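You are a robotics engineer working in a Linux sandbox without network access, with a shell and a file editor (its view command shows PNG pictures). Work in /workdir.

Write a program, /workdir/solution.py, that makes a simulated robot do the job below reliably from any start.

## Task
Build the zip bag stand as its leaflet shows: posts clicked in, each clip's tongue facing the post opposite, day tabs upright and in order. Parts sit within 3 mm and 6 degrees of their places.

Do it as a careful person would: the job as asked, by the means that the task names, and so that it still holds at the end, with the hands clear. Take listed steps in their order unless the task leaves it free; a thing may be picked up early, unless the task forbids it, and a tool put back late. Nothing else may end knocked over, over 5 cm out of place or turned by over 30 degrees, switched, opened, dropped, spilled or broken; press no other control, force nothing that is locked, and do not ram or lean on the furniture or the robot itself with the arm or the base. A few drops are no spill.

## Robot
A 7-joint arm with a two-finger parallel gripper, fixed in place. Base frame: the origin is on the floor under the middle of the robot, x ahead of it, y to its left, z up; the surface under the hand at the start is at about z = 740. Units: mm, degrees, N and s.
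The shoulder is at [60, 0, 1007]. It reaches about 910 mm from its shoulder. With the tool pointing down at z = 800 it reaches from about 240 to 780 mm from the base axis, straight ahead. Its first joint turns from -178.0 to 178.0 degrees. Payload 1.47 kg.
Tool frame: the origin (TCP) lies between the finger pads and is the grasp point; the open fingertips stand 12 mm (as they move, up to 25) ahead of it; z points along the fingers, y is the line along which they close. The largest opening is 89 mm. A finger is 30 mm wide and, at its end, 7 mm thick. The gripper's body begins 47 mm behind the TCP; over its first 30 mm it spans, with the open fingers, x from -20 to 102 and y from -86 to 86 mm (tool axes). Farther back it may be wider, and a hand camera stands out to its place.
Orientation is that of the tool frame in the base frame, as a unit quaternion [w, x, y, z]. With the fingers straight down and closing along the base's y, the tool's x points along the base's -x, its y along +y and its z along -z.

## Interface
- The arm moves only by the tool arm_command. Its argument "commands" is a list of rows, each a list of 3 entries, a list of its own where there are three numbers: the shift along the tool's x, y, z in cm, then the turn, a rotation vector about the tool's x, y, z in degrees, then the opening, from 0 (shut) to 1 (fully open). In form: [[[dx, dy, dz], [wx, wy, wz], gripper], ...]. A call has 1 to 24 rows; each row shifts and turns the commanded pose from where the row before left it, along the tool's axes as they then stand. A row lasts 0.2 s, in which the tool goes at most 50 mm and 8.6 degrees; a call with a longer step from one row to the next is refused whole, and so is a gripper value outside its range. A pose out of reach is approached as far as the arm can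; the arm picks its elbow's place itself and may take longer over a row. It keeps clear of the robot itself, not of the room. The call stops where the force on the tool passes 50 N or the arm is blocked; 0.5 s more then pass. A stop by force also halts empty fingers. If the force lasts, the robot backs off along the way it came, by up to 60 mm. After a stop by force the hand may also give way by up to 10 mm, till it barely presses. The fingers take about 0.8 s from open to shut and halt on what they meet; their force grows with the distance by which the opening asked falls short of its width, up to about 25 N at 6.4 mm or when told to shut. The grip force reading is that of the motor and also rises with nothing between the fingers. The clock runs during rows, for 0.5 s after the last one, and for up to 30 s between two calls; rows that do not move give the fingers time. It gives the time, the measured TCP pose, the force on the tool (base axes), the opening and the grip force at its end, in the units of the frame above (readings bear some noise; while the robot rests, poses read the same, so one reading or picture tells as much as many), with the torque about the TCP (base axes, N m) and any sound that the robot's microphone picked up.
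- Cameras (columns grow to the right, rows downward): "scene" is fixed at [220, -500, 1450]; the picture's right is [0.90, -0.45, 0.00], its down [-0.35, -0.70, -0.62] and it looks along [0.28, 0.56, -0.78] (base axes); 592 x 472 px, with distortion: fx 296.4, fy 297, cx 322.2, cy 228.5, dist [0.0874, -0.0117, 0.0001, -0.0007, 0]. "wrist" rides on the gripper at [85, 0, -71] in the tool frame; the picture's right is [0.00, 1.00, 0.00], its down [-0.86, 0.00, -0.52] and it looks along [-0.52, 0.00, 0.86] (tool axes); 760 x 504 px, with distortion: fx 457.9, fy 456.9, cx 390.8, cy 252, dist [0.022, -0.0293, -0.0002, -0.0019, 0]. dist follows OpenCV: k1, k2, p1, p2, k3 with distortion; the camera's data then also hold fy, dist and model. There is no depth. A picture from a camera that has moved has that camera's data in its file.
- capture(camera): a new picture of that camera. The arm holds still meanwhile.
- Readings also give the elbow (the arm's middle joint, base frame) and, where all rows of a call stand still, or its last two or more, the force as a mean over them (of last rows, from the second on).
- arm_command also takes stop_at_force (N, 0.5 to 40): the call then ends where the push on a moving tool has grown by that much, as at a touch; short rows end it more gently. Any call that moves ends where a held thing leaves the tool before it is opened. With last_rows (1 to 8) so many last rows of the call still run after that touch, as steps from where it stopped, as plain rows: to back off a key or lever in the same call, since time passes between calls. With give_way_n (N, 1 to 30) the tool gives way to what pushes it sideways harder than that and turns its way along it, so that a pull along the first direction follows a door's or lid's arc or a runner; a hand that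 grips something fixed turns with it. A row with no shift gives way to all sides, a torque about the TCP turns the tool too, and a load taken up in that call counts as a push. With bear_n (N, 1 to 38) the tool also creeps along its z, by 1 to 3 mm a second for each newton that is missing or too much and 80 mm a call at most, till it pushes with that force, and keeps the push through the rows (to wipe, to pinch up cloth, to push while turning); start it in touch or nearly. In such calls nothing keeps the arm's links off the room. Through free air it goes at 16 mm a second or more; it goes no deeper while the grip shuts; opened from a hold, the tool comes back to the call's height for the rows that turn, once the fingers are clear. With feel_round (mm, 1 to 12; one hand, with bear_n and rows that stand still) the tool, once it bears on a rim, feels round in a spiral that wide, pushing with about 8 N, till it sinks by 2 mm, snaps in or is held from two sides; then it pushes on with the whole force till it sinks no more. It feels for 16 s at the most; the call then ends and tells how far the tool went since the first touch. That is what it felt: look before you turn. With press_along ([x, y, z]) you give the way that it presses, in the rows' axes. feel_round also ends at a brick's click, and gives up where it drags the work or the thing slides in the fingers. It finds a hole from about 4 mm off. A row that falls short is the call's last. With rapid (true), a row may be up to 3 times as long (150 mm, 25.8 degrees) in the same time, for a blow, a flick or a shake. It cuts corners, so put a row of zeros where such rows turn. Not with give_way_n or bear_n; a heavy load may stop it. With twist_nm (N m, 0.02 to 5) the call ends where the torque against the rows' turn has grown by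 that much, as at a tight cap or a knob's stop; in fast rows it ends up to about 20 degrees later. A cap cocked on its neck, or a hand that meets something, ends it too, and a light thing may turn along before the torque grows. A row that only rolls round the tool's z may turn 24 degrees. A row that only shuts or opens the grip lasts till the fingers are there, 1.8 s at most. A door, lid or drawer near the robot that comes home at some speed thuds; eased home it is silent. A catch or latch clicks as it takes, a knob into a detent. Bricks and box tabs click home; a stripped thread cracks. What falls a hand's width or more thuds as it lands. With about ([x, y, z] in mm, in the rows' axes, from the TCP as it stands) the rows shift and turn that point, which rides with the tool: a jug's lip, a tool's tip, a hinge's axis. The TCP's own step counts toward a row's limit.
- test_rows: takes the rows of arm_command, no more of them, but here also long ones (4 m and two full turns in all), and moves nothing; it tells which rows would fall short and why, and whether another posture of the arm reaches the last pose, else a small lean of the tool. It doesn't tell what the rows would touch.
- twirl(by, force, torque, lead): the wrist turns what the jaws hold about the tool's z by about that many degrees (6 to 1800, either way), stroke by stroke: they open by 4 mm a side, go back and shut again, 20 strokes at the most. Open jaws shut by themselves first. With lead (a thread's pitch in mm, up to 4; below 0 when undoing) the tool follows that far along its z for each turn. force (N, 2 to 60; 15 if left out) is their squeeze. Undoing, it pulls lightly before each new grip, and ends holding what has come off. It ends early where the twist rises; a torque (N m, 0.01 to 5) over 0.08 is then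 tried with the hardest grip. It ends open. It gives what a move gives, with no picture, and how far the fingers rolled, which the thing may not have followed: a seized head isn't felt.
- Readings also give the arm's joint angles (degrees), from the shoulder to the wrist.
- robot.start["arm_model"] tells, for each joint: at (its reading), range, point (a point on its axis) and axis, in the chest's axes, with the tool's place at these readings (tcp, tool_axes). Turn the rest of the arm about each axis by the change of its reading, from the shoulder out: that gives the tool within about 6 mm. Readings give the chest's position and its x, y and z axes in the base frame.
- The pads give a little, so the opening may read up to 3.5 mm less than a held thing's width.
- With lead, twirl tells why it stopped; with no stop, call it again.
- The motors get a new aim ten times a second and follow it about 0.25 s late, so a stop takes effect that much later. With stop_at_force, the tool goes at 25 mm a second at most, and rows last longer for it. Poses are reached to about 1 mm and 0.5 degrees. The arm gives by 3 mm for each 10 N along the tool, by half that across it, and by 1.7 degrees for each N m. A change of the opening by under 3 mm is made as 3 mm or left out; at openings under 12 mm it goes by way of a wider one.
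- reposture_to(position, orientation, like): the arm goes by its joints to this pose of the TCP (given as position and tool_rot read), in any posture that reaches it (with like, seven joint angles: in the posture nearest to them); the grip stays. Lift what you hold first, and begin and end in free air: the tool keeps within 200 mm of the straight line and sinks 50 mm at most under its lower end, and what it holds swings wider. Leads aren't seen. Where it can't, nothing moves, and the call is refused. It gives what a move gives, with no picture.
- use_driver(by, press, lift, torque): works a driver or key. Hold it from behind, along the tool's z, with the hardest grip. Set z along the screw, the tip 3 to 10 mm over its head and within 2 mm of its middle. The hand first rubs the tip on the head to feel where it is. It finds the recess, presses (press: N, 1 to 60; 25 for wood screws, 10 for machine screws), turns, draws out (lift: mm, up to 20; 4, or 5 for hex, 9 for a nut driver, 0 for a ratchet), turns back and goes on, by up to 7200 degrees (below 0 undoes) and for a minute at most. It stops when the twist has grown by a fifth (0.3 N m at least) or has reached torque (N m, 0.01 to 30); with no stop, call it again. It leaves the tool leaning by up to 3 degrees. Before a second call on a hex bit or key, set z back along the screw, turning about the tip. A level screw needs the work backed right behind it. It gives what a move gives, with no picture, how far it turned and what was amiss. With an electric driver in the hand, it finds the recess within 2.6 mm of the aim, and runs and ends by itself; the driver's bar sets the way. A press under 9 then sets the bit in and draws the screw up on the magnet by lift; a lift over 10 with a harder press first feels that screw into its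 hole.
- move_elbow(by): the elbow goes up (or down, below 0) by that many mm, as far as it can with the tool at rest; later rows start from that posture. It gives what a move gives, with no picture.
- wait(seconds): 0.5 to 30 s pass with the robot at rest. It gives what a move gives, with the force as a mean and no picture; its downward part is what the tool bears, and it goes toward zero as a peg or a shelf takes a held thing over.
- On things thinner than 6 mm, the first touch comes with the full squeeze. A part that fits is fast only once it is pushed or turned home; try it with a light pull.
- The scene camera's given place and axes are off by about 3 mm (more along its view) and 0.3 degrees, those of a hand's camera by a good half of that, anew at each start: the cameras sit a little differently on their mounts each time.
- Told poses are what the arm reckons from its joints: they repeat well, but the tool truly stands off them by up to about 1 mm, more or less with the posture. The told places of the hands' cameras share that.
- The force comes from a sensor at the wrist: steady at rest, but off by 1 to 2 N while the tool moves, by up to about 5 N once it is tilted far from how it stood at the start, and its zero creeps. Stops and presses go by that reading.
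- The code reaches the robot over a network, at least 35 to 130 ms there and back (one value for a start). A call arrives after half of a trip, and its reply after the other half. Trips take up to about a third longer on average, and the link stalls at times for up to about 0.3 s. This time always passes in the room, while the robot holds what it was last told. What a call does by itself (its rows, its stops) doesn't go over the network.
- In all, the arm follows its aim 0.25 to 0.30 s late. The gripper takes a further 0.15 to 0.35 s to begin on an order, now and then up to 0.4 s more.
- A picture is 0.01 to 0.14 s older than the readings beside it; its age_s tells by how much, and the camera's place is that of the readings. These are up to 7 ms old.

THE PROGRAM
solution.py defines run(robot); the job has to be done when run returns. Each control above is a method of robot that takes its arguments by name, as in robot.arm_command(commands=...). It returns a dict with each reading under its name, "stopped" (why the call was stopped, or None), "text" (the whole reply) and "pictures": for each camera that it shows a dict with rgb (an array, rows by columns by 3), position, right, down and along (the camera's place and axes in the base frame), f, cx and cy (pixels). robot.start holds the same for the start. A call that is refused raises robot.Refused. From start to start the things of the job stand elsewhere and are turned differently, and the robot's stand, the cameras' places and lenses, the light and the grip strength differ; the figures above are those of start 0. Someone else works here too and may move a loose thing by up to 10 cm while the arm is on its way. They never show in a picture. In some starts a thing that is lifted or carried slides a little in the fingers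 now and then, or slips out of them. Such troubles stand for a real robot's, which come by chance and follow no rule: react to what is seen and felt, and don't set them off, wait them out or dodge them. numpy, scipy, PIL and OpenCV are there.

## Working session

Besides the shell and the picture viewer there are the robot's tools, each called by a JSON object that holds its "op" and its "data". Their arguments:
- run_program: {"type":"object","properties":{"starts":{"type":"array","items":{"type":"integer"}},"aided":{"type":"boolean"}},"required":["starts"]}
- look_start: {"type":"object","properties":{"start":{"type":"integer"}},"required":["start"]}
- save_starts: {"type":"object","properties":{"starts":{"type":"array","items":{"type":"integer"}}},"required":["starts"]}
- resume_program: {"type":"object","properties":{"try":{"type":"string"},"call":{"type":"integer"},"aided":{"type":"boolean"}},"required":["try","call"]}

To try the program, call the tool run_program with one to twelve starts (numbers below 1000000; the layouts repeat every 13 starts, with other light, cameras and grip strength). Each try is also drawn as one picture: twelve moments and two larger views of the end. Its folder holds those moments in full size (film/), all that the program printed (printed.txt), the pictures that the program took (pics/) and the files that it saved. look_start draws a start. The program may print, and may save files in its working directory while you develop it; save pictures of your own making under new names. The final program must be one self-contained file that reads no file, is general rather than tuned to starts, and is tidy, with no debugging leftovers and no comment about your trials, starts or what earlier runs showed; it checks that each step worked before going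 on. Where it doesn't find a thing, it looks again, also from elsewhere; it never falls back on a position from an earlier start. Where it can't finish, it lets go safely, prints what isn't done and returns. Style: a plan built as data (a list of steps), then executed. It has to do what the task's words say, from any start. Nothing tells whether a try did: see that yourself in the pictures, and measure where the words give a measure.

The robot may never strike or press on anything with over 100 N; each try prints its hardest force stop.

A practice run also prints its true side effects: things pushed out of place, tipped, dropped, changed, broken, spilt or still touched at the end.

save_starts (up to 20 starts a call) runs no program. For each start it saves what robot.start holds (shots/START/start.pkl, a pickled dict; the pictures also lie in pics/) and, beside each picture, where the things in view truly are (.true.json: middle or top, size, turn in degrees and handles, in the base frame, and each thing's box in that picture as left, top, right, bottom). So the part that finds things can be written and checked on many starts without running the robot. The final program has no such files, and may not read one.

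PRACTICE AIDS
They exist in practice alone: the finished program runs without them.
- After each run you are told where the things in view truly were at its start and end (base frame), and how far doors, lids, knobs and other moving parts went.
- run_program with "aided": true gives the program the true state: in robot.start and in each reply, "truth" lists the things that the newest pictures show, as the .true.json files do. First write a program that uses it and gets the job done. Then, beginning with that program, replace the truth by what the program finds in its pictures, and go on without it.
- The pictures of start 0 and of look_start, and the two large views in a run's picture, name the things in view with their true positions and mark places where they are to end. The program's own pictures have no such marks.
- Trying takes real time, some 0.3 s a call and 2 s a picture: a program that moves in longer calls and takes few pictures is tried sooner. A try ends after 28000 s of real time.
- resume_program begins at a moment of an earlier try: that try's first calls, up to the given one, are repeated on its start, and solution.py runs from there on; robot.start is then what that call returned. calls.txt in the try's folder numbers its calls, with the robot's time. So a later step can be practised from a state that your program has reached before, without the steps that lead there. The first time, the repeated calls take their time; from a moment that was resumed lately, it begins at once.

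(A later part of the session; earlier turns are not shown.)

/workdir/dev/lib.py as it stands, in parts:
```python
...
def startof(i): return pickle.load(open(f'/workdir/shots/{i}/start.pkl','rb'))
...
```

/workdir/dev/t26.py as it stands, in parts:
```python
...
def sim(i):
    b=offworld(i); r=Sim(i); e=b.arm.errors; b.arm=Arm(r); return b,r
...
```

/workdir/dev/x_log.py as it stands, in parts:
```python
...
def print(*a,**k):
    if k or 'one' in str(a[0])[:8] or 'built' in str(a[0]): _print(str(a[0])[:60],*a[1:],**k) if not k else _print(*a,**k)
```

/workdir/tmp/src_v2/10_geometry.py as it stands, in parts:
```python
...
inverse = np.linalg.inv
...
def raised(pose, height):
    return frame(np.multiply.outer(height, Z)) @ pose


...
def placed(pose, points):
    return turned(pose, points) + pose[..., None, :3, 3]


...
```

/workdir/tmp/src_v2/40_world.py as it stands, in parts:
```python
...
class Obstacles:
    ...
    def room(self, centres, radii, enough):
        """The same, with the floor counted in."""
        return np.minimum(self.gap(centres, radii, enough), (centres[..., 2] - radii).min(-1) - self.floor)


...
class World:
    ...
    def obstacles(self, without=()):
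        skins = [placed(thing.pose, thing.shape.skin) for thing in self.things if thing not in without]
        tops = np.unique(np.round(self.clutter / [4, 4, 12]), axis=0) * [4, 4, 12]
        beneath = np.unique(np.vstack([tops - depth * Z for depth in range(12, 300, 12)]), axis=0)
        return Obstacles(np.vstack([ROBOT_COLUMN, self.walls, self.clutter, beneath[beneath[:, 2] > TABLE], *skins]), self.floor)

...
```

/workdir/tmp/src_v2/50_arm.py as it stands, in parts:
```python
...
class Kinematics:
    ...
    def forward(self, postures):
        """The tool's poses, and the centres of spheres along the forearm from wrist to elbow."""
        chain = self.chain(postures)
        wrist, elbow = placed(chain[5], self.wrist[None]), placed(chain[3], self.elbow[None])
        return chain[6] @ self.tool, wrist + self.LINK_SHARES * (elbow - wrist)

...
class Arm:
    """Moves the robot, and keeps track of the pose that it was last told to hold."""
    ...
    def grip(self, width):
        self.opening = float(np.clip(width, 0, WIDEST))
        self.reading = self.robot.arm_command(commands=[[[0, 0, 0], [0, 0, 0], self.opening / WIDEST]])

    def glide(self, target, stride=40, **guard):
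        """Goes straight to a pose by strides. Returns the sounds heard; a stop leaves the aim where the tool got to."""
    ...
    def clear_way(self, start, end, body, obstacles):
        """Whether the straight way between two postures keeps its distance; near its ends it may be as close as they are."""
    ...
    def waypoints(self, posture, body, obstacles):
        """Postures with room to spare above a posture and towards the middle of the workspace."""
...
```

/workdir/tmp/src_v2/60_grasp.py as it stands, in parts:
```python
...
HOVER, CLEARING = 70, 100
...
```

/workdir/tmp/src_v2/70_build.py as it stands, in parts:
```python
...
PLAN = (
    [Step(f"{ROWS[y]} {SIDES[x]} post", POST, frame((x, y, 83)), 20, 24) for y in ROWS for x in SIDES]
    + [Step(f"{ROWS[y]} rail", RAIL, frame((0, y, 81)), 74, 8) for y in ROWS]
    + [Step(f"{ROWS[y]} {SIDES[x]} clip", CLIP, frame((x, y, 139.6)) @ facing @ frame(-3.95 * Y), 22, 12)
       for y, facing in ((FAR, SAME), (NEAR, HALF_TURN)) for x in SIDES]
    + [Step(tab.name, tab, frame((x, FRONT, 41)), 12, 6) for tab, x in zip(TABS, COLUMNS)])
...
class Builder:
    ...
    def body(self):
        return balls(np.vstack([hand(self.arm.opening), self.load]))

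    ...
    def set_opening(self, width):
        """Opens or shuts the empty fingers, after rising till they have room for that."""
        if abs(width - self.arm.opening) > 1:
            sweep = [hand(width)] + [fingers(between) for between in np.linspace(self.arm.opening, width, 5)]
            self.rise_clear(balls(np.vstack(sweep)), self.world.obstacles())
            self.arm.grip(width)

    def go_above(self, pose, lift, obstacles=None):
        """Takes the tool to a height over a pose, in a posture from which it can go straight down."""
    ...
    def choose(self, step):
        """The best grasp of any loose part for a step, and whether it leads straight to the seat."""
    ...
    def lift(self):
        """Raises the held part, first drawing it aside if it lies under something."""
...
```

```bash
cd /workdir; cat src/70_build*
```

```text
# ---------------------------------------------------------------- the job

Step = namedtuple("Step", "what shape seat entry push")
SIDES, ROWS = dict(zip(COLUMNS, ("left", "middle", "right"))), {FAR: "back", NEAR: "front"}

# The leaflet's steps in order: the part's seat in the base's frame, how far it slides in, and the push that ends it.
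PLAN = (
    [Step(f"{ROWS[y]} {SIDES[x]} post", POST, frame((x, y, 83)), 20, 24) for y in ROWS for x in SIDES]
    + [Step(f"{ROWS[y]} rail", RAIL, frame((0, y, 81)), 74, 8) for y in ROWS]
    + [Step(f"{ROWS[y]} {SIDES[x]} clip", CLIP, frame((x, y, 139.6)) @ facing @ frame(-3.95 * Y), 22, 12)
       for y, facing in ((FAR, SAME), (NEAR, HALF_TURN)) for x in SIDES]
    + [Step(tab.name, tab, frame((x, FRONT, 41)), 12, 6) for tab, x in zip(TABS, COLUMNS)])

NEARLY = np.array([3, 3, 0.3, 0.2, 0.2, 3])
STANDING = np.array([3, 3, 0.5, 0.05, 0.05, 1])
IN_HAND = np.array([8, 0.7, 8, 0.5, 8, 0.5])
SEATED = np.array([2, 2, 2, 2, 2, 2])


class Builder:
    """Looks, picks and seats. While a part is held, grip is its pose in the tool frame."""

    EYE_HEIGHT = 1170

    def __init__(self, robot):
        self.arm, self.world = Arm(robot), World()
        self.held, self.grip, self.held_width, self.misses = None, SAME, 0.0, 0
        self.done, self.doubts = {}, []
        self.chance = np.random.default_rng(0)

    @property
    def load(self):
        """The blocks of the held part in the tool frame."""
        return placed(self.grip, self.held.shape.solids) if self.held else NO_SOLIDS

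    @property
    def body(self):
        return balls(np.vstack([hand(self.arm.opening), self.load]))

    # ------------------------------------------------------------ getting about

    def headroom(self, pose, least, body, obstacles):
        """The lowest height over a pose, from the least on, at which the hand has room all round."""
        heights = least + np.arange(0.0, 110, 10)
        tools = raised(pose, heights)
        room = obstacles.room(placed(tools, body[0]), body[1], 18)
        return heights[np.where(self.arm.kinematics.in_reach(tools), room, -np.inf).argmax()]

    def rise_clear(self, body, obstacles):
        height = self.headroom(self.arm.aim, 0, body, obstacles)
        if height:
            self.arm.feel(raised(self.arm.aim, height), 8, 5)

    def set_opening(self, width):
        """Opens or shuts the empty fingers, after rising till they have room for that."""
        if abs(width - self.arm.opening) > 1:
            sweep = [hand(width)] + [fingers(between) for between in np.linspace(self.arm.opening, width, 5)]
            self.rise_clear(balls(np.vstack(sweep)), self.world.obstacles())
            self.arm.grip(width)

    def go_above(self, pose, lift, obstacles=None):
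        """Takes the tool to a height over a pose, in a posture from which it can go straight down."""
        arm, body, obstacles = self.arm, self.body, obstacles or self.world.obstacles([self.held])
        self.rise_clear(body, obstacles)
        self.check_hold()
        height = self.headroom(pose, lift, body, obstacles)
        if height == lift or arm.kinematics.column(pose, height, obstacles, arm.joints)[0] is None:
            arm.travel(pose, lift, body, obstacles)
        else:
            arm.travel(pose, height, body, obstacles)
            if arm.feel(raised(pose, lift), 5, 5) > 5:
                raise Setback("the way down is not free", pose[:3, 3])

    # ------------------------------------------------------------ looking

    def look(self, eye, target, heading, obstacles):
        """Takes a picture from an eye point, with the picture's top towards a heading; None if the hand cannot get there."""
        along = unit(target - eye)
        right = unit(np.cross(along, rotation(Z, heading)[:, 0]))
        pose = frame(eye, np.array([right, np.cross(along, right), along]).T) @ inverse(CAMERA)
        centres, radii = self.body
        if obstacles.room(placed(pose, centres), radii, 30) < 30:
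            return None
        try:
            self.go_above(pose, 0, obstacles)
        except NoWay:
            return None
        return self.arm.view(self.load)

    def look_around(self, target, distance, headings):
        obstacles = self.world.obstacles([self.held])
        views = [self.look(target + distance * rotation(Z, heading) @ [0.5, 0, 0.87], target, heading, obstacles) for heading in headings]
        return [view for view in views if view]

    def scan(self, area):
        """Pictures from an uneven grid over an area; where the hand cannot be overhead, it looks from further in."""
        views, obstacles = [], self.world.obstacles([self.held])
        if not self.held:
            self.set_opening(0)
        for row, x in enumerate(spaced(*area[:, 0], 115)):
            for y in spaced(*area[:, 1], 120)[::(-1) ** row]:
                spot = np.array([x, y]) + self.chance.uniform(-22, 22, 2)
                for share in (0, 0.15, 0.3, 0.45):
                    eye = np.r_[spot + share * (Arm.HOME - spot), self.EYE_HEIGHT]
                    view = self.look(eye, np.r_[(spot + eye[:2]) / 2, TABLE], 0, obstacles)
                    if view:
                        views.append(view)
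                        break
        return views

    def survey(self):
        """Maps the table, corrects the camera's place on the hand by the base's edges, and finds the kit."""
        world, arm = self.world, self.arm
        arm.reach(raised(arm.aim, max(0, 1080 - arm.aim[2, 3])))
        views = self.scan(np.array([[380.0, -340], [800, 380]]))
        world.map_walls(views)
        views += self.scan(np.array([[380.0, -580], [800, -340]])) + self.scan(np.array([[800.0, -340], [900, 380]]))
        world.map_walls(views)
        if not world.find_base(views, WORKSPACE):
            raise Setback("the base was not found")
        self.make_map(views, self.look_around(world.base.place, 400, (-130, -65, 65, 130)))

    def make_map(self, views, around):
        world, arm = self.world, self.arm
        arm.errors = calibrate([world.base], views + around, arm.errors, (8, 5, 3, 2, 1.5, 1))
        world.find_parts(views, WORKSPACE)
        arm.errors = calibrate(world.things, views + around, arm.errors, (3, 2, 1.5, 1))
        world.find_parts(views, WORKSPACE)
        world.find_clutter(views, WORKSPACE)

    def rescan(self, area):
        """Maps an area anew."""
        world = self.world
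        views = self.scan(np.clip(area, [380, -640], [900, 440]))
        if within(world.base.place, area + [[-120], [120]]):
            world.find_base(views, np.clip(area + [[-250], [250]], *WORKSPACE))
        world.find_parts(views, area, self.held)
        world.find_clutter(views, area, self.held)

    def locate_base(self, views):
        """Corrects the base's pose by fresh views."""
        world = self.world
        others = np.vstack([world.solids(world.base.pose, [world.base, self.held] + world.built), placed(self.arm.pose, self.load)])
        match = fit(Assembly(world.built), world.base.pose, views, others, STANDING, reaches=(4, 3, 2, 1.2, 0.8, 0.6))
        if match.support < 0.55:
            raise Setback("the base is not where it was seen", world.base.place)
        world.move_base(match.pose)

    # ------------------------------------------------------------ choosing a grasp

    def goals(self, step):
        return self.world.base.pose @ step.seat @ step.shape.twins

    def free_spot(self):
        """A place on the table in front of the robot with room around it."""
        spots = grid(range(360, 500, 20), range(-300, 300, 20), [TABLE + 10])
        room = np.minimum(170, self.world.obstacles([self.held]).tree.query(spots)[0])
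        return spots[(room - 0.05 * np.linalg.norm(spots[:, :2] - Arm.HOME, axis=1)).argmax()] - 10 * Z

    def layings(self, shape, rest):
        """The poses in which a part may be laid down on a free spot."""
        return (frame(self.free_spot()) @ spin(Z, np.arange(0.0, 360, 90))[:, None] @ rest @ shape.twins[:2]).reshape(-1, 4, 4)

    def plan_relay(self, thing, step, limit):
        """A grasp that lays a part down where, or in such a way that, it is easier to take to its seat."""
        halfway = None
        for rest in thing.shape.rests:
            grasp = plan_grasp(thing, self.layings(thing.shape, rest), self.world, self.arm, limit)
            if grasp:
                pose, thing.pose = thing.pose, grasp.goal
                onward = plan_grasp(thing, self.goals(step), self.world, self.arm)
                thing.pose = pose
                if onward:
                    return grasp
                if not halfway and rest[2, 2] > pose[2, 2] + 0.5:
                    halfway = grasp
        return halfway

    def choose(self, step):
        """The best grasp of any loose part for a step, and whether it leads straight to the seat."""
        parts, direct, relay = self.world.loose(step.shape), None, None
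        for part in sorted(parts, key=lambda part: np.linalg.norm(part.place[:2] - Arm.HOME)):
            direct = plan_grasp(part, self.goals(step), self.world, self.arm, direct.cost - 0.5 if direct else 40) or direct
        for part in parts if not direct or direct.cost > 7 else []:
            relay = self.plan_relay(part, step, relay.cost if relay else direct.cost - 4 if direct else 40) or relay
        if not direct and not relay:
            raise Setback(f"no {step.shape.name} can be taken", WORKSPACE)
        return relay or direct, not relay

    def placing(self, goals):
        """The index of the goal that is best reached with the part as it is held, or None."""
        obstacles, hold, costs = self.world.obstacles([self.held]), inverse(self.grip), []
        for goal in goals:
            cost = placings(hold[None], self.held_width, goal[None], obstacles, self.arm.kinematics)[2].min(initial=np.inf)
            costs.append(cost + self.arm.kinematics.column(goal @ hold, CLEARING, obstacles, self.arm.joints)[1])
        return int(np.argmin(costs)) if np.isfinite(min(costs)) else None

    # ------------------------------------------------------------ taking up and laying down

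    def pick(self, grasp):
        """Takes a part up, after a close look at how it lies."""
        arm, world, thing = self.arm, self.world, grasp.thing
        thing.failed_grasps.append(grasp.pick)
        self.set_opening(grasp.opening)
        self.go_above(grasp.pick, HOVER)
        match = world.recognise(thing.shape, thing.pose, [arm.view()], [thing], NEARLY, loyalty=0.12)
        if match.support < 0.5:
            raise Setback(f"the {thing.shape.name} is not where it was seen", thing.place)
        (distance, angle), before, thing.pose = apart(match.pose, thing.pose), thing.pose, match.pose
        if distance > 5 or angle > 6:
            raise Setback(f"the {thing.shape.name} lies otherwise than it seemed")
        yaw = Rotation.from_matrix(thing.pose[:3, :3] @ before[:3, :3].T).as_rotvec(degrees=True)[2]
        pick = frame(thing.place) @ spin(Z, yaw) @ frame(-before[:3, 3]) @ grasp.pick
        arm.reach(raised(pick, HOVER))
        if arm.feel(raised(pick, 6)) > 4 or arm.feel(pick, stride=1.2) > 3:
            raise Setback("the fingers met something", thing.place)
        if arm.reading["stopped"]:
            arm.relax(1.2)
        arm.grip(0)
        if abs(arm.width - grasp.width) > 2.5:
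            arm.grip(grasp.opening)
            raise Setback(f"the fingers did not close squarely on the {thing.shape.name}", thing.place)
        self.held, self.grip, self.held_width, self.misses = thing, inverse(grasp.hold), arm.width, 0
        thing.failed_grasps.clear()
        self.lift()
        self.measure_grip(arm.view())

    def lift(self):
        """Raises the held part, first drawing it aside if it lies under something."""
        arm, (centres, radii) = self.arm, balls(placed(self.arm.aim, self.load))
        shifts = np.vstack([np.zeros(3)] + [distance * rotation(Z, np.arange(0.0, 360, 45))[:, 0] for distance in (7, 14)])
        column = centres + shifts[:, None, None] + np.multiply.outer([6, 14, 24, 36, 50], Z)[:, None]
        if Obstacles(self.world.clutter, TABLE).gap(column[0], radii, 1).min() < 1:
            room = self.world.obstacles([self.held]).gap(column, radii, 3).min(1)
            arm.feel(frame(shifts[(room - 0.1 * np.linalg.norm(shifts, axis=1)).argmax()] + 2 * Z) @ arm.aim, 6, 2)
        arm.feel(raised(arm.aim, HOVER), 10, 5)
        self.check_hold()

    def check_hold(self):
        if self.held and self.arm.width < self.held_width - 3.5:
            self.world.things.remove(self.held)
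            name, self.held = self.held.shape.name, None
            raise Setback(f"the {name} slipped out", self.arm.pose[:3, 3])

    def measure_grip(self, view):
        """Finds how the held part sits between the fingers, trying further afield if it has slid."""
        shape, pads = self.held.shape, frame((0, 0, 15))
        best = Match(SAME, 0.0)
        for x, z, angle in sorted(grid((0, -7, 7), (0, -7, 7), (0, -12, 12, -25, 25, -45, 45)), key=lambda slide: np.abs(slide).sum()):
            guess = view.tool @ pads @ frame((x, 0, z)) @ spin(Y, angle) @ inverse(pads) @ self.grip
            match = fit(shape, guess, [view], spread=IN_HAND, axes=view.tool[:3, :3], reaches=(3, 2, 1.2, 0.8, 0.6))
            best = match if match.support > best.support + 0.04 else best
            if best.support > 0.75:
                break
        if best.support < 0.5:
            self.misses += 1
            raise Setback(f"the {shape.name} cannot be made out in the fingers")
        self.grip = inverse(view.tool) @ best.pose

    def release(self):
        """Lets the held part go where it is and rises clear of it. Returns a picture taken on the way."""
        arm, thing = self.arm, self.held
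        arm.relax()
        thing.pose, self.held = arm.pose @ self.grip, None
        arm.grip(self.held_width + 10)
        arm.feel(raised(arm.aim, 30), 8, 5)
        view = arm.view()
        arm.feel(raised(arm.aim, CLEARING - 30), 8, 5)
        return view

    def lay_down(self, goal=None):
        """Lays the held part on a free spot, at the given pose or else however suits the grip."""
        arm, thing = self.arm, self.held
        for goals in [] if goal is not None else [self.layings(thing.shape, rest) for rest in thing.shape.rests]:
            index = self.placing(goals)
            if index is not None:
                goal = goals[index]
                break
        if goal is None:
            put = frame(self.free_spot()) @ spin(X, 180)
            goal = put @ self.grip
            goal = raised(goal, TABLE - np.vstack([placed(goal, thing.shape.corners), placed(put, fingers(0)[0])])[:, 2].min())
        put = goal @ inverse(self.grip)
        self.go_above(put, CLEARING)
        arm.feel(raised(put, 4))
        arm.feel(raised(put, -3), 3, 1)
        self.check_hold()
        match = self.world.recognise(thing.shape, goal, [self.release()], [thing], loyalty=0.12)
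        if match.support < 0.5:
            raise Setback(f"the {thing.shape.name} did not stay where it was laid", thing.place)
        thing.pose = match.pose

    # ------------------------------------------------------------ seating

    def line_up(self, step):
        """Brings the held part just over its seat, by pictures that show both. Returns the tool's pose for the seat."""
        arm, twin = self.arm, self.placing(self.goals(step))
        if twin is None:
            self.misses += 2
            raise Setback("the grip does not suit the seat")
        put = self.goals(step)[twin] @ inverse(self.grip)
        self.go_above(put, CLEARING)
        for _ in range(3):
            arm.feel(raised(put, step.entry + 10), 4, 5)
            self.check_hold()
            view = arm.view()
            self.measure_grip(view)
            self.locate_base([view])
            before, put = put, self.goals(step)[twin] @ inverse(self.grip)
            distance, angle = apart(before, put)
            if distance < 4 and angle < 3:
                arm.feel(raised(put, step.entry + 7))
                return put
            if distance > 12 or angle > 10:
                break
            arm.feel(raised(put, step.entry + 20))
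        raise Setback("the part or the base has shifted")

    def slide_in(self, step, put):
        """Slides the held part down into its seat, feeling round for the opening if it lands on the rim."""
        arm = self.arm
        short = arm.feel(raised(put, 2), 5, 2)
        if abs(short + 2 - step.entry) < 5:
            arm.feel_round(2.5, 8)
            arm.relax()
            put = raised(arm.aim, put[2, 3] - arm.aim[2, 3])
            short = arm.feel(raised(put, 2), 5, 2)
        return put if short < 3.5 else None

    def seat(self, step):
        """Slides the held part into its seat, pushes it home and lets it go."""
        arm, thing, over = self.arm, self.held, self.line_up(step)
        put, heard = self.slide_in(step, over), ""
        self.check_hold()
        if put is not None:
            heard = arm.glide(raised(put, -step.push / 1.5 - 4), 1.5, stop_at_force=step.push)
        if put is None or not arm.reading["stopped"]:
            self.misses += 1
            arm.relax()
            arm.feel(raised(over, step.entry + 15), 12)
            raise Setback("the part did not find its seat", thing.place if self.misses > 1 else None)
        view = self.release()
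        thing.seat, self.done[step.what] = step.seat, thing
        self.world.move_base(self.world.base.pose)
        if step.shape is POST and "snap" not in heard:
            self.press(step)
        if not self.is_seated(step, [view]):
            self.inspect([step], thing.place, 300)

    def press(self, step):
        """Presses on a part's top with the shut fingers."""
        arm, thing, obstacles = self.arm, self.done[step.what], self.world.obstacles()
        top = frame(np.r_[thing.place[:2], thing.solids[..., 2].max() + fingertip(0)])
        tools = top @ spin(Z, np.arange(0.0, 360, 90)) @ spin(X, 180)
        tool = min(tools, key=lambda tool: arm.kinematics.column(tool, 40, obstacles, arm.joints)[1])
        self.set_opening(0)
        self.go_above(tool, 40)
        arm.feel(raised(tool, -2), 4, 2)
        heard = arm.glide(raised(arm.aim, -25), 1.5, stop_at_force=1.4 * step.push)
        arm.relax()
        arm.reach(raised(tool, 50))
        return "snap" in heard

    def is_seated(self, step, views):
        """Whether the views show a step's part at its seat."""
        thing = self.done[step.what]
        match = self.world.recognise(thing.shape, thing.pose, views, [thing], SEATED, loyalty=0.12)
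        distance, angle = apart(match.pose, thing.pose)
        return match.support > 0.5 and distance < 2.5 and angle < 5

    def inspect(self, steps, target, distance):
        """Looks at built parts from several sides; those that are not at their seats count as loose again."""
        self.set_opening(0)
        views = self.look_around(target, distance, (-140, -70, 0, 70, 140))
        self.locate_base(views)
        amiss = [step for step in steps if not self.is_seated(step, views)]
        for step in amiss:
            self.done.pop(step.what).seat = None
        if amiss:
            raise Setback("not in its seat: " + ", ".join(step.what for step in amiss), target)

    # ------------------------------------------------------------ the whole

    def recover(self):
        """Gets the hand out into the open and looks at the places in doubt."""
        arm = self.arm
        self.check_hold()
        arm.relax()
        arm.feel(raised(arm.aim, np.clip(900 - arm.aim[2, 3], 1, 80)), 12, 5)
        if self.held and self.misses > 1:
            self.doubts.append(self.free_spot())
            self.lay_down()
        while self.doubts:
            place = self.doubts[-1]
            self.rescan(place if place is WORKSPACE else place[:2] + [[-165], [165]])
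            self.doubts = [other for other in self.doubts if other is WORKSPACE is not place
                           or place is not WORKSPACE and np.linalg.norm((other - place)[:2]) > 60]

    def do(self, step):
        while not self.held:
            grasp, direct = self.choose(step)
            self.pick(grasp)
            if not direct:
                self.lay_down(grasp.goal)
        self.seat(step)

    def build(self):
        """Works through the plan, taking it up again after each setback, till all is checked or too much has gone wrong."""
        setbacks = Counter()
        while setbacks[len(self.done)] < 12:
            try:
                if self.world.floor > TABLE:
                    self.survey()
                elif setbacks:
                    self.recover()
                for step in PLAN:
                    if step.what not in self.done:
                        self.do(step)
                self.inspect(PLAN, self.world.base.place + 70 * Z, 380)
                return True
            except Setback as setback:
                print(f"After {len(self.done)} parts: {setback}")
                setbacks[len(self.done)] += 3 if setback.place is WORKSPACE else 1
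                self.doubts += [] if setback.place is None else [setback.place]
        return False

    def withdraw(self):
        """Lays down what is held and takes the hand up and away."""
        if self.held:
            self.lay_down()
        self.go_above(frame((*Arm.HOME, 1050)) @ spin(X, 180), 0)


def run(robot):
    builder = Builder(robot)
    checked = builder.build()
    try:
        builder.withdraw()
    except Setback as setback:
        print(f"On withdrawing: {setback}")
    missing = [step.what for step in PLAN if step.what not in builder.done]
    print("The stand is built." if checked else "Not done: " + ", ".join(missing + ["the last check"]))
```

```bash
cd /workdir; cat dev/x_log.py; echo ------; cat dev/t26.py; echo -----; cat dev/lib.py; nproc; free -g
```

```text
import pickle,time,json,functools,resource,traceback
np.set_printoptions(suppress=True,linewidth=200,precision=1)
_LOG=open('log.txt','a'); _S=dict(depth=0,t=0.0,n=0,pic=0,truth=[])
def log(*a): print('%6.1f c%-4d'%(_S['t'],_S['n']),'  '*_S['depth'],*a,file=_LOG,flush=True)
def _p(T): return '%s r%s'%(T[:3,3].round(1),Rotation.from_matrix(T[:3,:3]).as_rotvec(degrees=True).round(1))
def _d(A,B):
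    return 'd%s r%s'%((B[:3,3]-A[:3,3]).round(2).tolist(),Rotation.from_matrix(B[:3,:3]@A[:3,:3].T).as_rotvec(degrees=True).round(1).tolist())
def _wrap(cls,name,pre=None,post=None):
    f=getattr(cls,name)
    @functools.wraps(f)
    def g(self,*a,**k):
        st=pre(self,*a,**k) if pre else None
        if isinstance(st,str): log(name,st)
        _S['depth']+=1
        try: r=f(self,*a,**k)
        except Setback as e:
            if not getattr(e,'logged',0): log('!!',name,'SETBACK',e); e.logged=1
            raise
        finally: _S['depth']-=1
        if post:
            s=post(self,r,st,*a,**k)
            if s: log(name,'->',s)
        return r
    setattr(cls,name,g)
def _save(b,name):
    w=b.world; th=w.things
    pickle.dump(dict(things=[(t.shape.name,t.pose,t.seat) for t in th],clutter=w.clutter,walls=w.walls,errors=b.arm.errors,done={k:th.index(v) for k,v in b.done.items() if v in th},n=_S['n'],joints=b.arm.joints),open(name,'wb'))
_tilt=lambda T:np.degrees(np.arccos(np.clip(-T[2,2],-1,1)))
def _do(b,s):
    _save(b,'w_%s.pkl'%s.what.replace(' ','_')); return '======== '+s.what+' cpu %.0f rss %d'%(time.process_time(),resource.getrusage(0).ru_maxrss/1e3)
_wrap(Builder,'do',_do)
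_wrap(Builder,'survey',lambda b:'',lambda b,r,st:'%s err %s base %s'%({s.name:len(b.world.all(s)) for s in KIT if len(b.world.all(s))!=KIT[s]},np.round(b.arm.errors,2).tolist(),_p(b.world.base.pose)))
_wrap(Builder,'choose',None,lambda b,r,st,s:'%s at %s cost %.1f tilt %.0f/%.0f open %.0f/%.0f'%('direct' if r[1] else 'RELAY',r[0].thing.place.round(),r[0].cost,_tilt(r[0].pick),_tilt(r[0].goal@r[0].hold),r[0].opening,r[0].width))
for _n in 'pick lift lay_down line_up seat press inspect recover withdraw release'.split():
    if hasattr(Builder,_n): _wrap(Builder,_n,lambda b,*a,**k:'')
_wrap(Builder,'rescan',lambda b,a,*r:str(a.round().tolist()),lambda b,r,st,*a:'%s'%({s.name:len(b.world.all(s)) for s in KIT if len(b.world.all(s))!=KIT[s]}))
_wrap(Builder,'measure_grip',lambda b,*a,**k:b.grip.copy(),lambda b,r,st,*a,**k:'pic %d sup %.2f '%(_S['pic'],_S.get('sup',0))+_d(st,b.grip))
_wrap(Builder,'locate_base',lambda b,*a,**k:b.world.base.pose.copy(),lambda b,r,st,*a,**k:'sup %.2f '%_S.get('sup',0)+_d(st,b.world.base.pose))
_wrap(Builder,'is_seated',None,lambda b,r,st,s,*a,**k:'%s %s %s'%(s.what,r,_S.get('rec')))
def _rec(w,r,st,shape,pose,views,*a,**k):
    _S['rec']='sup %.2f '%r.support+_d(pose,r.pose)
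    if len(views)==1 and a and a[0] and a[0][0].seat is None: return 'pic %d %s '%(_S['pic'],shape.name)+_S['rec']
_wrap(World,'recognise',None,_rec)
_fit=fit
def fit(*a,**k):
    m=_fit(*a,**k); _S['sup']=m.support; return m
def _gl(a,r,st,target,*s,**k):
    rd=a.reading
    if k or rd['stopped'] or r.strip('[]None'):
        return 'short %s F%s w%.1f %s %s %s'%((target[:3,3]-a.pose[:3,3]).round(1),np.array(rd['wrist_force']),a.width,k,'STOP '+str(rd['stopped'])[:50] if rd['stopped'] else '',r if r.strip('[]None') else '')
_wrap(Arm,'glide',None,_gl)
_wrap(Arm,'grip',None,lambda a,r,st,w:'%.1f: %.1f F%s'%(w,a.width,np.array(a.reading['wrist_force'])))
_wrap(Arm,'reach',None,lambda a,r,st,t,*s:None if r else 'FAILED '+_d(a.pose,t)+a.reading['text'][:200])
class _Proxy:
    def __init__(s,robot): s.r=robot; s.Refused=robot.Refused; s.start=robot.start
    def __getattr__(s,n):
        def f(**k):
            _S['n']+=1
            try: o=getattr(s.r,n)(**k)
            except s.Refused as e:
                log('refused',n,np.round(k.get('like',0)),str(e)[:100]); raise
            _S['t']=o.get('time_s',_S['t']); _S['last']=o
            if o.get('pictures'): _S['pic']+=1
            if n=='capture':
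                v=_S['b'].arm
                print(json.dumps(dict(pic=_S['pic'],joints=v.joints.tolist(),width=v.width,truth=o.get('truth'))),file=open('caps.jsonl','a'))
            if n!='arm_command' and (o.get('heard') or o.get('stopped')): log(n,o.get('heard'),o.get('stopped'))
            return o
        return f
_init=Builder.__init__
def _binit(b,robot): _init(b,robot); _S['b']=b
Builder.__init__=_binit
_run=run
def run(robot):
    try: _run(_Proxy(robot))
    except Exception: log(traceback.format_exc()); raise
    finally: log('END cpu %.0f rss %d'%(time.process_time(),resource.getrusage(0).ru_maxrss/1e3)); _save(_S['b'],'w_end.pkl')
_wrap(Arm,'feel_round',lambda a,*r:a.pose.copy(),lambda a,r,st,*k:_d(st,a.pose)+' F%s '%np.array(a.reading['wrist_force'])+str(a.reading['stopped'])+' '+str(a.reading.get('heard'))+' | '+a.reading['text'].split('\n')[0][:200])

_print=print
def print(*a,**k):
    if k or 'one' in str(a[0])[:8] or 'built' in str(a[0]): _print(str(a[0])[:60],*a[1:],**k) if not k else _print(*a,**k)
------
"""Offline kinematic run of the whole plan (no vision)."""
from lib import *
import resource
class Sim:
    class Refused(Exception): pass
    def __init__(s,i):
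        s.start=startof(i); s.K=Kinematics(s.start); s.K.low[:]=[-175,-116,-175,20,-175,-95,-175]; s.K.high[:]=[175,118,175,181,175,178,175]
        s.q=np.array(s.start['joint angles']); s.T=told_pose(s.start); s.w=88.8; s.n=0; s.Q=[]; s.short=0
    def out(s):
        return {'position':s.T[:3,3],'tool_rot':np.roll(Rotation.from_matrix(s.T[:3,:3]).as_quat(),1),'joint angles':s.q,'width':s.w,'stopped':None,'wrist_force':[0,0,0]}
    def arm_command(s,commands,**k):
        for d,r,g in commands:
            s.T=s.T@twist(np.r_[np.array(d)*10,r]); s.w=g*WIDEST
        for _ in range(30):
            E=inverse(s.K.forward(s.q)[0])@s.T; e=np.r_[E[:3,3],Rotation.from_matrix(E[:3,:3]).as_rotvec(degrees=True)]
            if np.abs(e).max()<0.05: break
            d=np.linalg.pinv(s.K.sway(s.q))@e; s.q=s.q+d*min(1,5/np.abs(d).max())
        if ((s.q<s.K.low)|(s.q>s.K.high)).any(): s.short+=1
        return s.out()
    def reposture_to(s,position,orientation,like):
        s.n+=1; s.q=np.array(like); s.Q.append(s.q); s.T=frame(position,Rotation.from_quat(np.roll(orientation,-1)).as_matrix()); return s.out()
def sim(i):
    b=offworld(i); r=Sim(i); e=b.arm.errors; b.arm=Arm(r); return b,r
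if __name__=='__main__':
  for i in map(int,sys.argv[1:]):
    b,r=sim(i); w=b.world; arm=b.arm; t0=time.process_time(); out=[]
    for step in PLAN:
        for attempt in range(5):
            t1=time.process_time(); stage='choose'; n0=r.n
            try:
                g,direct=b.choose(step); tilt=lambda T:np.degrees(np.arccos(min(1,-T[2,2]))); g.thing.failed_grasps.append(g.pick); t2=time.process_time()
                stage='pick'; b.set_opening(g.opening); b.go_above(g.pick,HOVER); arm.glide(g.pick); arm.grip(g.width); qp=arm.joints
                b.held,b.grip,b.held_width=g.thing,inverse(g.hold),g.width; b.lift(); g.thing.failed_grasps.clear()
                stage='put'; put=g.goal@g.hold; b.go_above(put,CLEARING); arm.glide(put); qq=arm.joints; b.held=None; g.thing.pose=g.goal; arm.grip(g.width+10); arm.glide(raised(put,CLEARING))
                if g.cost>5 or not direct or len(sys.argv)==2 or time.process_time()-t2>3: out.append('   %s %s at %s cost %.1f tilt %.0f/%.0f open %.0f/%.0f q %s %s jumps %d (%.1f+%.1fs)'%(step.what,'' if direct else 'RELAY',g.pick[:2,3].round(),g.cost,tilt(g.pick),tilt(put),g.opening,g.width,np.int32(qp[3:6]),np.int32(qq[3:6]),r.n-n0,t2-t1,time.process_time()-t2))
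                if direct: g.thing.seat=step.seat; break
            except Setback as e:
                out.append(f'   {step.what} FAIL in {stage}: {e} {[t.place.round() for t in w.loose(step.shape)] if stage=="choose" else g.pick[:3,3].round()}')
                pickle.dump((arm.joints,g.pick if stage=='pick' else put,stage),open(f'/workdir/tmp/fail{i}.pkl','wb')) if stage!='choose' else 0
                b.held=None
                if stage=='choose': break
        if not any(t.seat is step.seat for t in w.things):
            t=(w.loose(step.shape) or [None])[0]
            if t: t.seat=step.seat; w.move_base(w.base.pose)
    Q=np.array(r.Q); print(i,'cpu %.0f jumps %d limit hits %d'%(time.process_time()-t0,r.n,r.short),'q4',np.int32([Q[:,3].min(),Q[:,3].max()]),'q6',np.int32([Q[:,5].min(),Q[:,5].max()])); print('\n'.join(out),flush=True)
-----
import sys,glob,json,pickle,time,os
os.environ.setdefault('OMP_NUM_THREADS','1'); os.environ.setdefault('OPENBLAS_NUM_THREADS','1')
sys.path.insert(0,'/workdir/dev')
for _f in sorted(glob.glob('/workdir/src/*.py')): exec(compile(open(_f).read(),_f,'exec'))
from util import grid as tile, zoom
np.set_printoptions(suppress=True,linewidth=170,precision=2)
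BY={0:-150,1:-50,2:-250,3:-250,4:-150,5:-250,6:-150,7:-50,8:-150,9:-150,10:-150,11:-100,12:-50}
MOUNTS_=json.load(open('/workdir/dev/mounts.json'))
def runname(i): return '004_start0' if i==0 else f'005_start{i}'
def loadpic(f):
    p=json.load(open(f[:-4]+'.json')); p['rgb']=cv2.imread(f)[...,::-1].copy(); return p
def runviews(i,cal=True):
    m=twist(np.array(MOUNTS_[str(i)])) if cal else SAME
    return [View(loadpic(f),88.8,m) for f in sorted(glob.glob(f'/workdir/runs/{runname(i)}/pics/*_wrist.png'))[1:]]
def truthof(i): return json.load(open(f'/workdir/runs/{runname(i)}/truth.json'))
def wire(im,view,solids,col=(0,0,255)):
    for c in solids:
        uv=view.project(c)
        for f in FACES: cv2.polylines(im,[np.int32(uv[f]*16)],True,col,1,cv2.LINE_AA,4)
    return im
def dots(im,view,shape,pose,others=NO_SOLIDS,col=(0,0,255)):
    s,o=visible_edges(shape,pose,view,others)
    for u,k in zip(view.project(placed(pose,shape.edges[s])),o): cv2.circle(im,tuple(np.int32(u*16)),12,col if k else (255,255,0),-1,cv2.LINE_AA,4)
    return im
def bgr(v): return v.rgb[...,::-1].copy()
def yawof(T): return np.degrees(np.arctan2(T[1,0],T[0,0]))
SHAPES={s.name:s for s in KIT}
TRUE={'post':'white post','rail':'grey rail','clip':'green bag clip','MON tab':'yellow day','TUE tab':'red day','WED tab':'blue day'}
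def loadworld(run):
    d=pickle.load(open(f'/workdir/runs/{run}/world.pkl','rb')); w=World(); w.things=[Thing(SHAPES[n],p) for n,p in d['things']]
    w.clutter,w.walls,w.floor=d['clutter'],d['walls'],TABLE; return w,d
def drawworld(w,s=0.8,extra=()):
    im=np.full((int(900*s),int(1400*s),3),255,np.uint8)
    uv=lambda p:np.int32(np.stack([(650-p[...,1])*s,(1100-p[...,0])*s],-1))
    def pts(p,c):
        u=uv(p); ok=(u>=0).all(1)&(u<[im.shape[1],im.shape[0]]).all(1); im[u[ok,1],u[ok,0]]=c[ok] if np.ndim(c)>1 else c
    pts(w.walls,(0,160,0))
    c=w.clutter[np.argsort(w.clutter[:,2])]
    if len(c):
        col=cv2.applyColorMap(np.uint8(np.clip((c[:,2]-740)*2,0,255))[None],cv2.COLORMAP_JET)[0]
        for d in ([0,0,0],[1.3,0,0],[0,1.3,0],[1.3,1.3,0]): pts(c+d,col)
    for t in w.things:
        for b in t.solids: cv2.polylines(im,[cv2.convexHull(uv(b))],True,(0,0,0) if t.shape in(BASE,RACK,HOLDER) else (200,0,200),1)
    for sol,col in extra:
        for b in sol: cv2.polylines(im,[cv2.convexHull(uv(b))],True,col,1)
    return im
def compare(w,TR):
    out=[]
    for t in w.things:
        if t.shape.name in TRUE:
            c=[x for x in TR if TRUE[t.shape.name] in x['name']]
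            x=min(c,key=lambda x:np.linalg.norm(t.place-x['centre']),default=None)
            if x is None or np.linalg.norm(t.place-x['centre'])>15: out.append(f'{t.shape.name} UNMATCHED {t.place.round()}'); continue
            e=t.place-x['centre']; dy=(yawof(t.pose)-x['yaw']+180)%360-180
            if not(t.shape is CLIP or (t.shape is POST and x['tilt']>45)): dy=(dy+90)%180-90
            if np.abs(e).max()>3 or abs(dy)>2 or abs(np.degrees(np.arccos(t.pose[2,2]))-x['tilt'])%177>3: out.append(f"{t.shape.name} at {x['centre']} err {e.round(1)} yaw {dy:.1f} tilt {np.degrees(np.arccos(t.pose[2,2])):.1f}/{x['tilt']}")
    for x in TR:
        if any(v in x['name'] for v in TRUE.values()) and min(np.linalg.norm(t.place-x['centre']) for t in w.things)>15: out.append(f"MISSED {x['name']} {x['centre']} tilt {x['tilt']}")
    return out
def startof(i): return pickle.load(open(f'/workdir/shots/{i}/start.pkl','rb'))
class FakeRobot:
    class Refused(Exception): pass
    def __init__(s,i): s.start=startof(i)
def surveyviews(run,K):
    V=[]; q=K.zero; ob=Obstacles(ROBOT_COLUMN,0)
    for f in sorted(glob.glob(f'/workdir/runs/{run}/pics/*_wrist.png'))[1:]:
        v=View(loadpic(f),fingers(0),np.zeros((6,7)),np.zeros(13)); p=K.column(v.told,0,ob,q)[0]; q=q if p is None else p; v.sway=K.sway(q); V.append(v)
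    return V
def saveworld(i,b): pickle.dump(dict(things=[(t.shape.name,t.pose) for t in b.world.things],clutter=b.world.clutter,walls=b.world.walls,errors=b.arm.errors),open(f'/workdir/tmp/world{i}.pkl','wb'))
def offworld(i):
    d=pickle.load(open(f'/workdir/tmp/world{i}.pkl','rb')); b=Builder(FakeRobot(i)); w=b.world; w.things=[Thing(SHAPES[n],p) for n,p in d['things']]
    w.clutter,w.walls,w.floor=d['clutter'],d['walls'],TABLE; b.arm.errors=d['errors']; return b
def runworld(run,name,i=None):
    d=pickle.load(open(f'/workdir/runs/{run}/w_{name}.pkl','rb')); b=Builder(FakeRobot(int(run.split('start')[1])%13)); w=b.world
    for n,p,s in d['things']:
        t=Thing(SHAPES[n],p); t.seat=s; w.things.append(t)
    w.clutter,w.walls,w.floor=d['clutter'],d['walls'],TABLE; b.arm.errors=d['errors']; b.done={k:w.things[v] for k,v in d['done'].items()}
    b.arm.reading=dict(b.arm.reading); b.arm.reading['joint angles']=d['joints']; return b
def runpics(run):
    F=sorted(glob.glob(f'/workdir/runs/{run}/pics/*_wrist.png'),key=lambda f:int(os.path.basename(f).split('_')[0]))
    C={c['pic']:c for c in map(json.loads,open(f'/workdir/runs/{run}/caps.jsonl'))}
    err=pickle.load(open(f'/workdir/runs/{run}/w_end.pkl','rb'))['errors']; K=Kinematics(startof(int(run.split('start')[1])%13))
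    def get(n):
        v=View(loadpic(F[n]),fingers(C[n]['width']),K.sway(np.array(C[n]['joints'])),err); v.truth=C[n]['truth']; v.raw=loadpic(F[n])['rgb']; return v
    return get
def overlay(v,shape,pose,half=110,z=4,others=NO_SOLIDS):
    c=np.int32(v.project(pose[:3,3])); im=cv2.copyMakeBorder(bgr(v),half,half,half,half,cv2.BORDER_CONSTANT)[c[1]:c[1]+2*half,c[0]:c[0]+2*half]
    im=cv2.resize(im,None,fx=z,fy=z,interpolation=cv2.INTER_CUBIC)
    for _,shown,outline in sightings(shape,pose,[v],others):
        for u,k in zip(v.project(placed(pose,shape.edges[shown])),outline): cv2.circle(im,tuple(np.int32(((u-c+half)+0.5)*z)),2,(0,0,255) if k else (255,0,255),-1)
    return im
2
               total        used        free      shared  buff/cache   available
Mem:               3           0           3           0           0           3
Swap:              0           0           0
```

```bash
cd /workdir; cat dev/rep.py dev/show.sh dev/pics.py; ls runs; ls tmp | head -80
```

```text
"""Short report of runs: python3 dev/rep.py 013"""
import sys,glob,re
for run in sorted(glob.glob(f'/workdir/runs/{sys.argv[1]}*'),key=lambda r:int(r.split('start')[1])):
    L=open(run+'/log.txt').read().split('\n'); step=''; out=[]; n=lambda k:sum(k in l for l in L)
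    for l in L:
        m=re.search('======== (.*) cpu',l)
        if m: step=m.group(1)
        big=False
        m=re.search(r'measure_grip -> .* d\[(.*)\] r\[(.*)\]',l)
        if m: big=max(abs(float(x)) for x in m.group(1).split(','))>3.5 or abs(float(m.group(2).split(',')[1]))>6
        if big or any(k in l for k in ('SETBACK','left the tool','Traceback','Error','FAILED',' press ','False sup','INJECT','blocked','passed')) or ('rescan ->' in l and '{}' not in l) or ('survey ->' in l and '-> {}' not in l):
            out.append('   '+step+': '+re.sub(' +',' ',l.strip())[:150].split(' ',1)[1])
    print(run.split('/')[-1],[re.sub(' +',' ',l) for l in L if 'END' in l],'relays',n('RELAY'),'feel_round',n('feel_round ->'),'refused',n('refused'),'snaps',n('snap'))
    print('\n'.join(out[:int(sys.argv[2]) if len(sys.argv)>2 else 14]+['   ... %d in all'%len(out)]*(len(out)>14)))
#!/bin/bash
# show.sh RUNDIRPREFIX from to  (call numbers)
awk -v a=$2 -v b=$3 '{n=substr($2,2)+0} n>=a && n<=b' /workdir/runs/$1/log.txt | sed -e 's/stopped in row//; s/the force on the tool changed.*by*//; s/.stop_at_force.: //; s/  */ /g' | cut -c1-${4:-140} | awk '{$1="";print}'
from lib import *
run=glob.glob(f'/workdir/runs/{sys.argv[1]}*')[0]
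F=sorted(glob.glob(run+'/pics/*_wrist.png'),key=lambda f:int(os.path.basename(f).split('_')[0]))
ims=[]
for n in map(int,sys.argv[2:]):
    im=cv2.imread(F[n]); cv2.putText(im,str(n),(5,25),0,0.9,(0,0,255),2); ims.append(im)
c=2 if len(ims)<=4 else 3
ims+= [ims[0]*0]*(-len(ims)%c)
im=np.vstack([np.hstack(ims[k:k+c]) for k in range(0,len(ims),c)])
if c==3: im=cv2.resize(im,None,fx=0.68,fy=0.68,interpolation=cv2.INTER_AREA)
cv2.imwrite('/workdir/tmp/a.png',im)
002_start0
003_start0
004_start0
005_start1
005_start10
005_start11
005_start12
005_start2
005_start3
005_start4
005_start5
005_start6
005_start7
005_start8
005_start9
006_start0
007_start0
008_start0
009_start0
009_start4
010_start1
010_start10
010_start11
010_start12
010_start2
010_start3
010_start4
010_start5
010_start6
010_start7
010_start8
010_start9
011_start0
012_start0
013_start1
013_start2
013_start4
013_start7
013_start8
013_start9
014_start2
014_start3
014_start5
015_start2
015_start7
015_start8
015_start9
016_start2
a.png
a.txt
b.png
b.txt
c.png
crop.py
fail0.pkl
fail10.pkl
fail2.pkl
fail3.pkl
fail4.pkl
fail8.pkl
o0.png
o1.png
o1.txt
o10.png
o11.png
o12.png
o2.png
o2.txt
o3.png
o4.png
o5.png
o6.png
o7.png
o8.png
o9.png
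og0.png
og1.png
og2.png
og3.png
src_v1
src_v2
t.py
w0.png
w1.png
w2.png
world0.pkl
world1.pkl
world10.pkl
world11.pkl
world12.pkl
world2.pkl
world3.pkl
world4.pkl
world5.pkl
world6.pkl
world7.pkl
world8.pkl
world9.pkl
```

```bash
cd /workdir; cat > dev/t28.py <<'E'
from t26 import *
i=int(sys.argv[1]); b,r=sim(i); w=b.world; arm=b.arm
def dbg(self,goal,body,obstacles,refused,_r=Arm.route):
    try: return _r(self,goal,body,obstacles,refused)
    except NoWay:
        K=self.kinematics; start=self.joints
        def rm(q):
            T,l=K.forward(q); return obstacles.room(placed(T,body[0]),body[1],60).round(),obstacles.room(l,K.LINK_RADII,60).round(),T[:3,3].round()
        print('start',start.round(),rm(start)); print('goal',goal.round(),rm(goal))
        for n,q in (('s',start),('g',goal),('m',(start+goal)/2)):
            for x in self.waypoints(q,body,obstacles): print(n,x.round(),rm(x),self.clear_way(start,x,body,obstacles),self.clear_way(x,goal,body,obstacles))
        sys.exit()
Arm.route=dbg
for step in PLAN:
    for attempt in range(5):
        g,direct=b.choose(step); b.set_opening(g.opening); b.go_above(g.pick,HOVER); arm.glide(g.pick); arm.grip(g.width)
        b.held,b.grip,b.held_width=g.thing,inverse(g.hold),g.width; b.lift()
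        put=g.goal@g.hold; b.go_above(put,CLEARING); arm.glide(put); b.held=None; g.thing.pose=g.goal; arm.grip(g.width+10); arm.glide(raised(put,CLEARING))
        if direct: g.thing.seat=step.seat; print(step.what,end=', '); break
E
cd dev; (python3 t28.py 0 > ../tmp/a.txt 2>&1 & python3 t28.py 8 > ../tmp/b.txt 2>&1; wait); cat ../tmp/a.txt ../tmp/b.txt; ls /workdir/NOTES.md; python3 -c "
from lib import *
s=startof(0); print(s['arm_model']['range'])"
```

```text
back left post, back middle post, back right post, front left post, front middle post, front right post, back rail, front rail, back left clip, back middle clip, back right clip, front left clip, front middle clip, front right clip, MON tab, TUE tab, start [-58.  -7.  42. 145.  49.  16. 119.] (np.float64(22.0), np.float64(60.0), array([ 511., -150.,  897.]))
goal [   9.   24.   -1.  116.  -19.   10. -154.] (np.float64(41.0), np.float64(60.0), array([683.,  95., 855.]))
s [-59. -16.  38. 142.  44.  29. 126.] (np.float64(55.0), np.float64(60.0), array([ 511., -150.,  957.])) False False
s [-61. -23.  36. 135.  39.  42. 131.] (np.float64(60.0), np.float64(60.0), array([ 511., -150., 1027.])) False False
s [-53. -24.  39. 149.  50.  29. 127.] (np.float64(57.0), np.float64(60.0), array([ 487., -106.,  947.])) False False
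s [-48. -42.  34. 149.  44.  45. 139.] (np.float64(60.0), np.float64(60.0), array([ 459.,  -53., 1017.])) False True
s [-58. -37.  31. 130.  37.  59. 139.] (np.float64(60.0), np.float64(60.0), array([ 482.,  -97., 1117.])) False False
s [-39. -61.  31. 144.  38.  65. 156.] (np.float64(60.0), np.float64(60.0), array([ 406.,   44., 1097.])) False True
g [   6.   18.    3.  115.  -15.   19. -158.] (np.float64(60.0), np.float64(60.0), array([683.,  95., 915.])) False True
g [   8.   12.    1.  110.  -10.   29. -163.] (np.float64(60.0), np.float64(60.0), array([683.,  95., 985.])) False True
g [   7.   11.    0.  127.  -15.   14. -159.] (np.float64(55.0), np.float64(60.0), array([636.,  77., 905.])) False True
g [  10.   -7.   -3.  135.   -9.   23. -166.] (np.float64(60.0), np.float64(60.0), array([580.,  56., 975.])) False True
g [  17.   -3.   -9.  114.   -7.   40. -167.] (np.float64(60.0), np.float64(60.0), array([ 627.,   74., 1075.])) False True
g [  13.  -34.   -9.  144.  -11.   41. -169.] (np.float64(60.0), np.float64(60.0), array([ 477.,   18., 1055.])) False True
m [-20.   2.  15. 127.  15.  23. -16.] (np.float64(49.0), np.float64(60.0), array([618., -45., 959.])) False False
m [-29.  -3.  23. 121.  14.  35. -14.] (np.float64(60.0), np.float64(60.0), array([ 618.,  -45., 1029.])) False False
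m [-22.  -6.  18. 138.  21.  21. -20.] (np.float64(32.0), np.float64(60.0), array([569., -33., 949.])) False False
m [-19. -24.  14. 142.  21.  35. -17.] (np.float64(60.0), np.float64(60.0), array([ 511.,  -19., 1019.])) False True
m [-23. -17.  15. 120.  16.  50. -13.] (np.float64(60.0), np.float64(60.0), array([ 559.,  -31., 1119.])) False True
m [-16. -51.  10. 145.  18.  58. -12.] (np.float64(60.0), np.float64(60.0), array([ 404.,    6., 1099.])) False True
back left post, back middle post, back right post, front left post, front middle post, front right post, back rail, front rail, back left clip, back middle clip, back right clip, front left clip, start [-5. 18.  2. 87. -1. 90. -3.] (np.float64(60.0), np.float64(60.0), array([561., -35., 995.]))
goal [-30.  66.  -1.  36.   1.  78.  31.] (np.float64(36.0), np.float64(60.0), array([ 681., -357.,  836.]))
s [ -6.  19.   3.  76.  -2. 100.  -3.] (np.float64(60.0), np.float64(60.0), array([ 561.,  -35., 1055.])) True False
s [ -6.  24.   3.  57.  -2. 114.  -3.] (np.float64(60.0), np.float64(60.0), array([ 561.,  -35., 1125.])) True False
s [-6.  8.  4. 93. -1. 94. -2.] (np.float64(60.0), np.float64(60.0), array([ 513.,  -22., 1045.])) True False
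s [ -7.  -2.   6.  93.   0. 104.  -1.] (np.float64(60.0), np.float64(60.0), array([ 455.,   -7., 1115.])) True False
s [ -3.  21.   2.  45.  -1. 129.  -2.] (np.float64(60.0), np.float64(60.0), array([ 503.,  -19., 1215.])) True False
s [ -4. -17.   5.  95.   2. 118.   2.] (np.float64(60.0), np.float64(60.0), array([ 348.,   22., 1195.])) True False
g [-27.  30.   2.  78.  -1.  72.  36.] (np.float64(39.0), np.float64(60.0), array([ 618., -267.,  956.])) True False
g [-24.   9.   5.  94.  -1.  76.  42.] (np.float64(60.0), np.float64(60.0), array([ 554., -177., 1036.])) True False
m [-17.  44.   1.  49.  -0.  95.  14.] (np.float64(60.0), np.float64(60.0), array([ 662., -185.,  989.])) True False
m [-17.  29.   2.  74.  -1.  84.  16.] (np.float64(60.0), np.float64(60.0), array([ 623., -153.,  979.])) True False
m [-13.  17.   1.  80.   0.  90.  18.] (np.float64(60.0), np.float64(60.0), array([ 576., -116., 1049.])) True False
m [ 2. -1. -9. 90.  1. 98. 24.] (np.float64(60.0), np.float64(60.0), array([ 490.,  -48., 1129.])) True False
/workdir/NOTES.md
[[-175.0, 175.0], [-116.0, 118.0], [-175.0, 175.0], [-3.0, 181.0], [-175.0, 175.0], [-95.0, 178.0], [-175.0, 175.0]]
```

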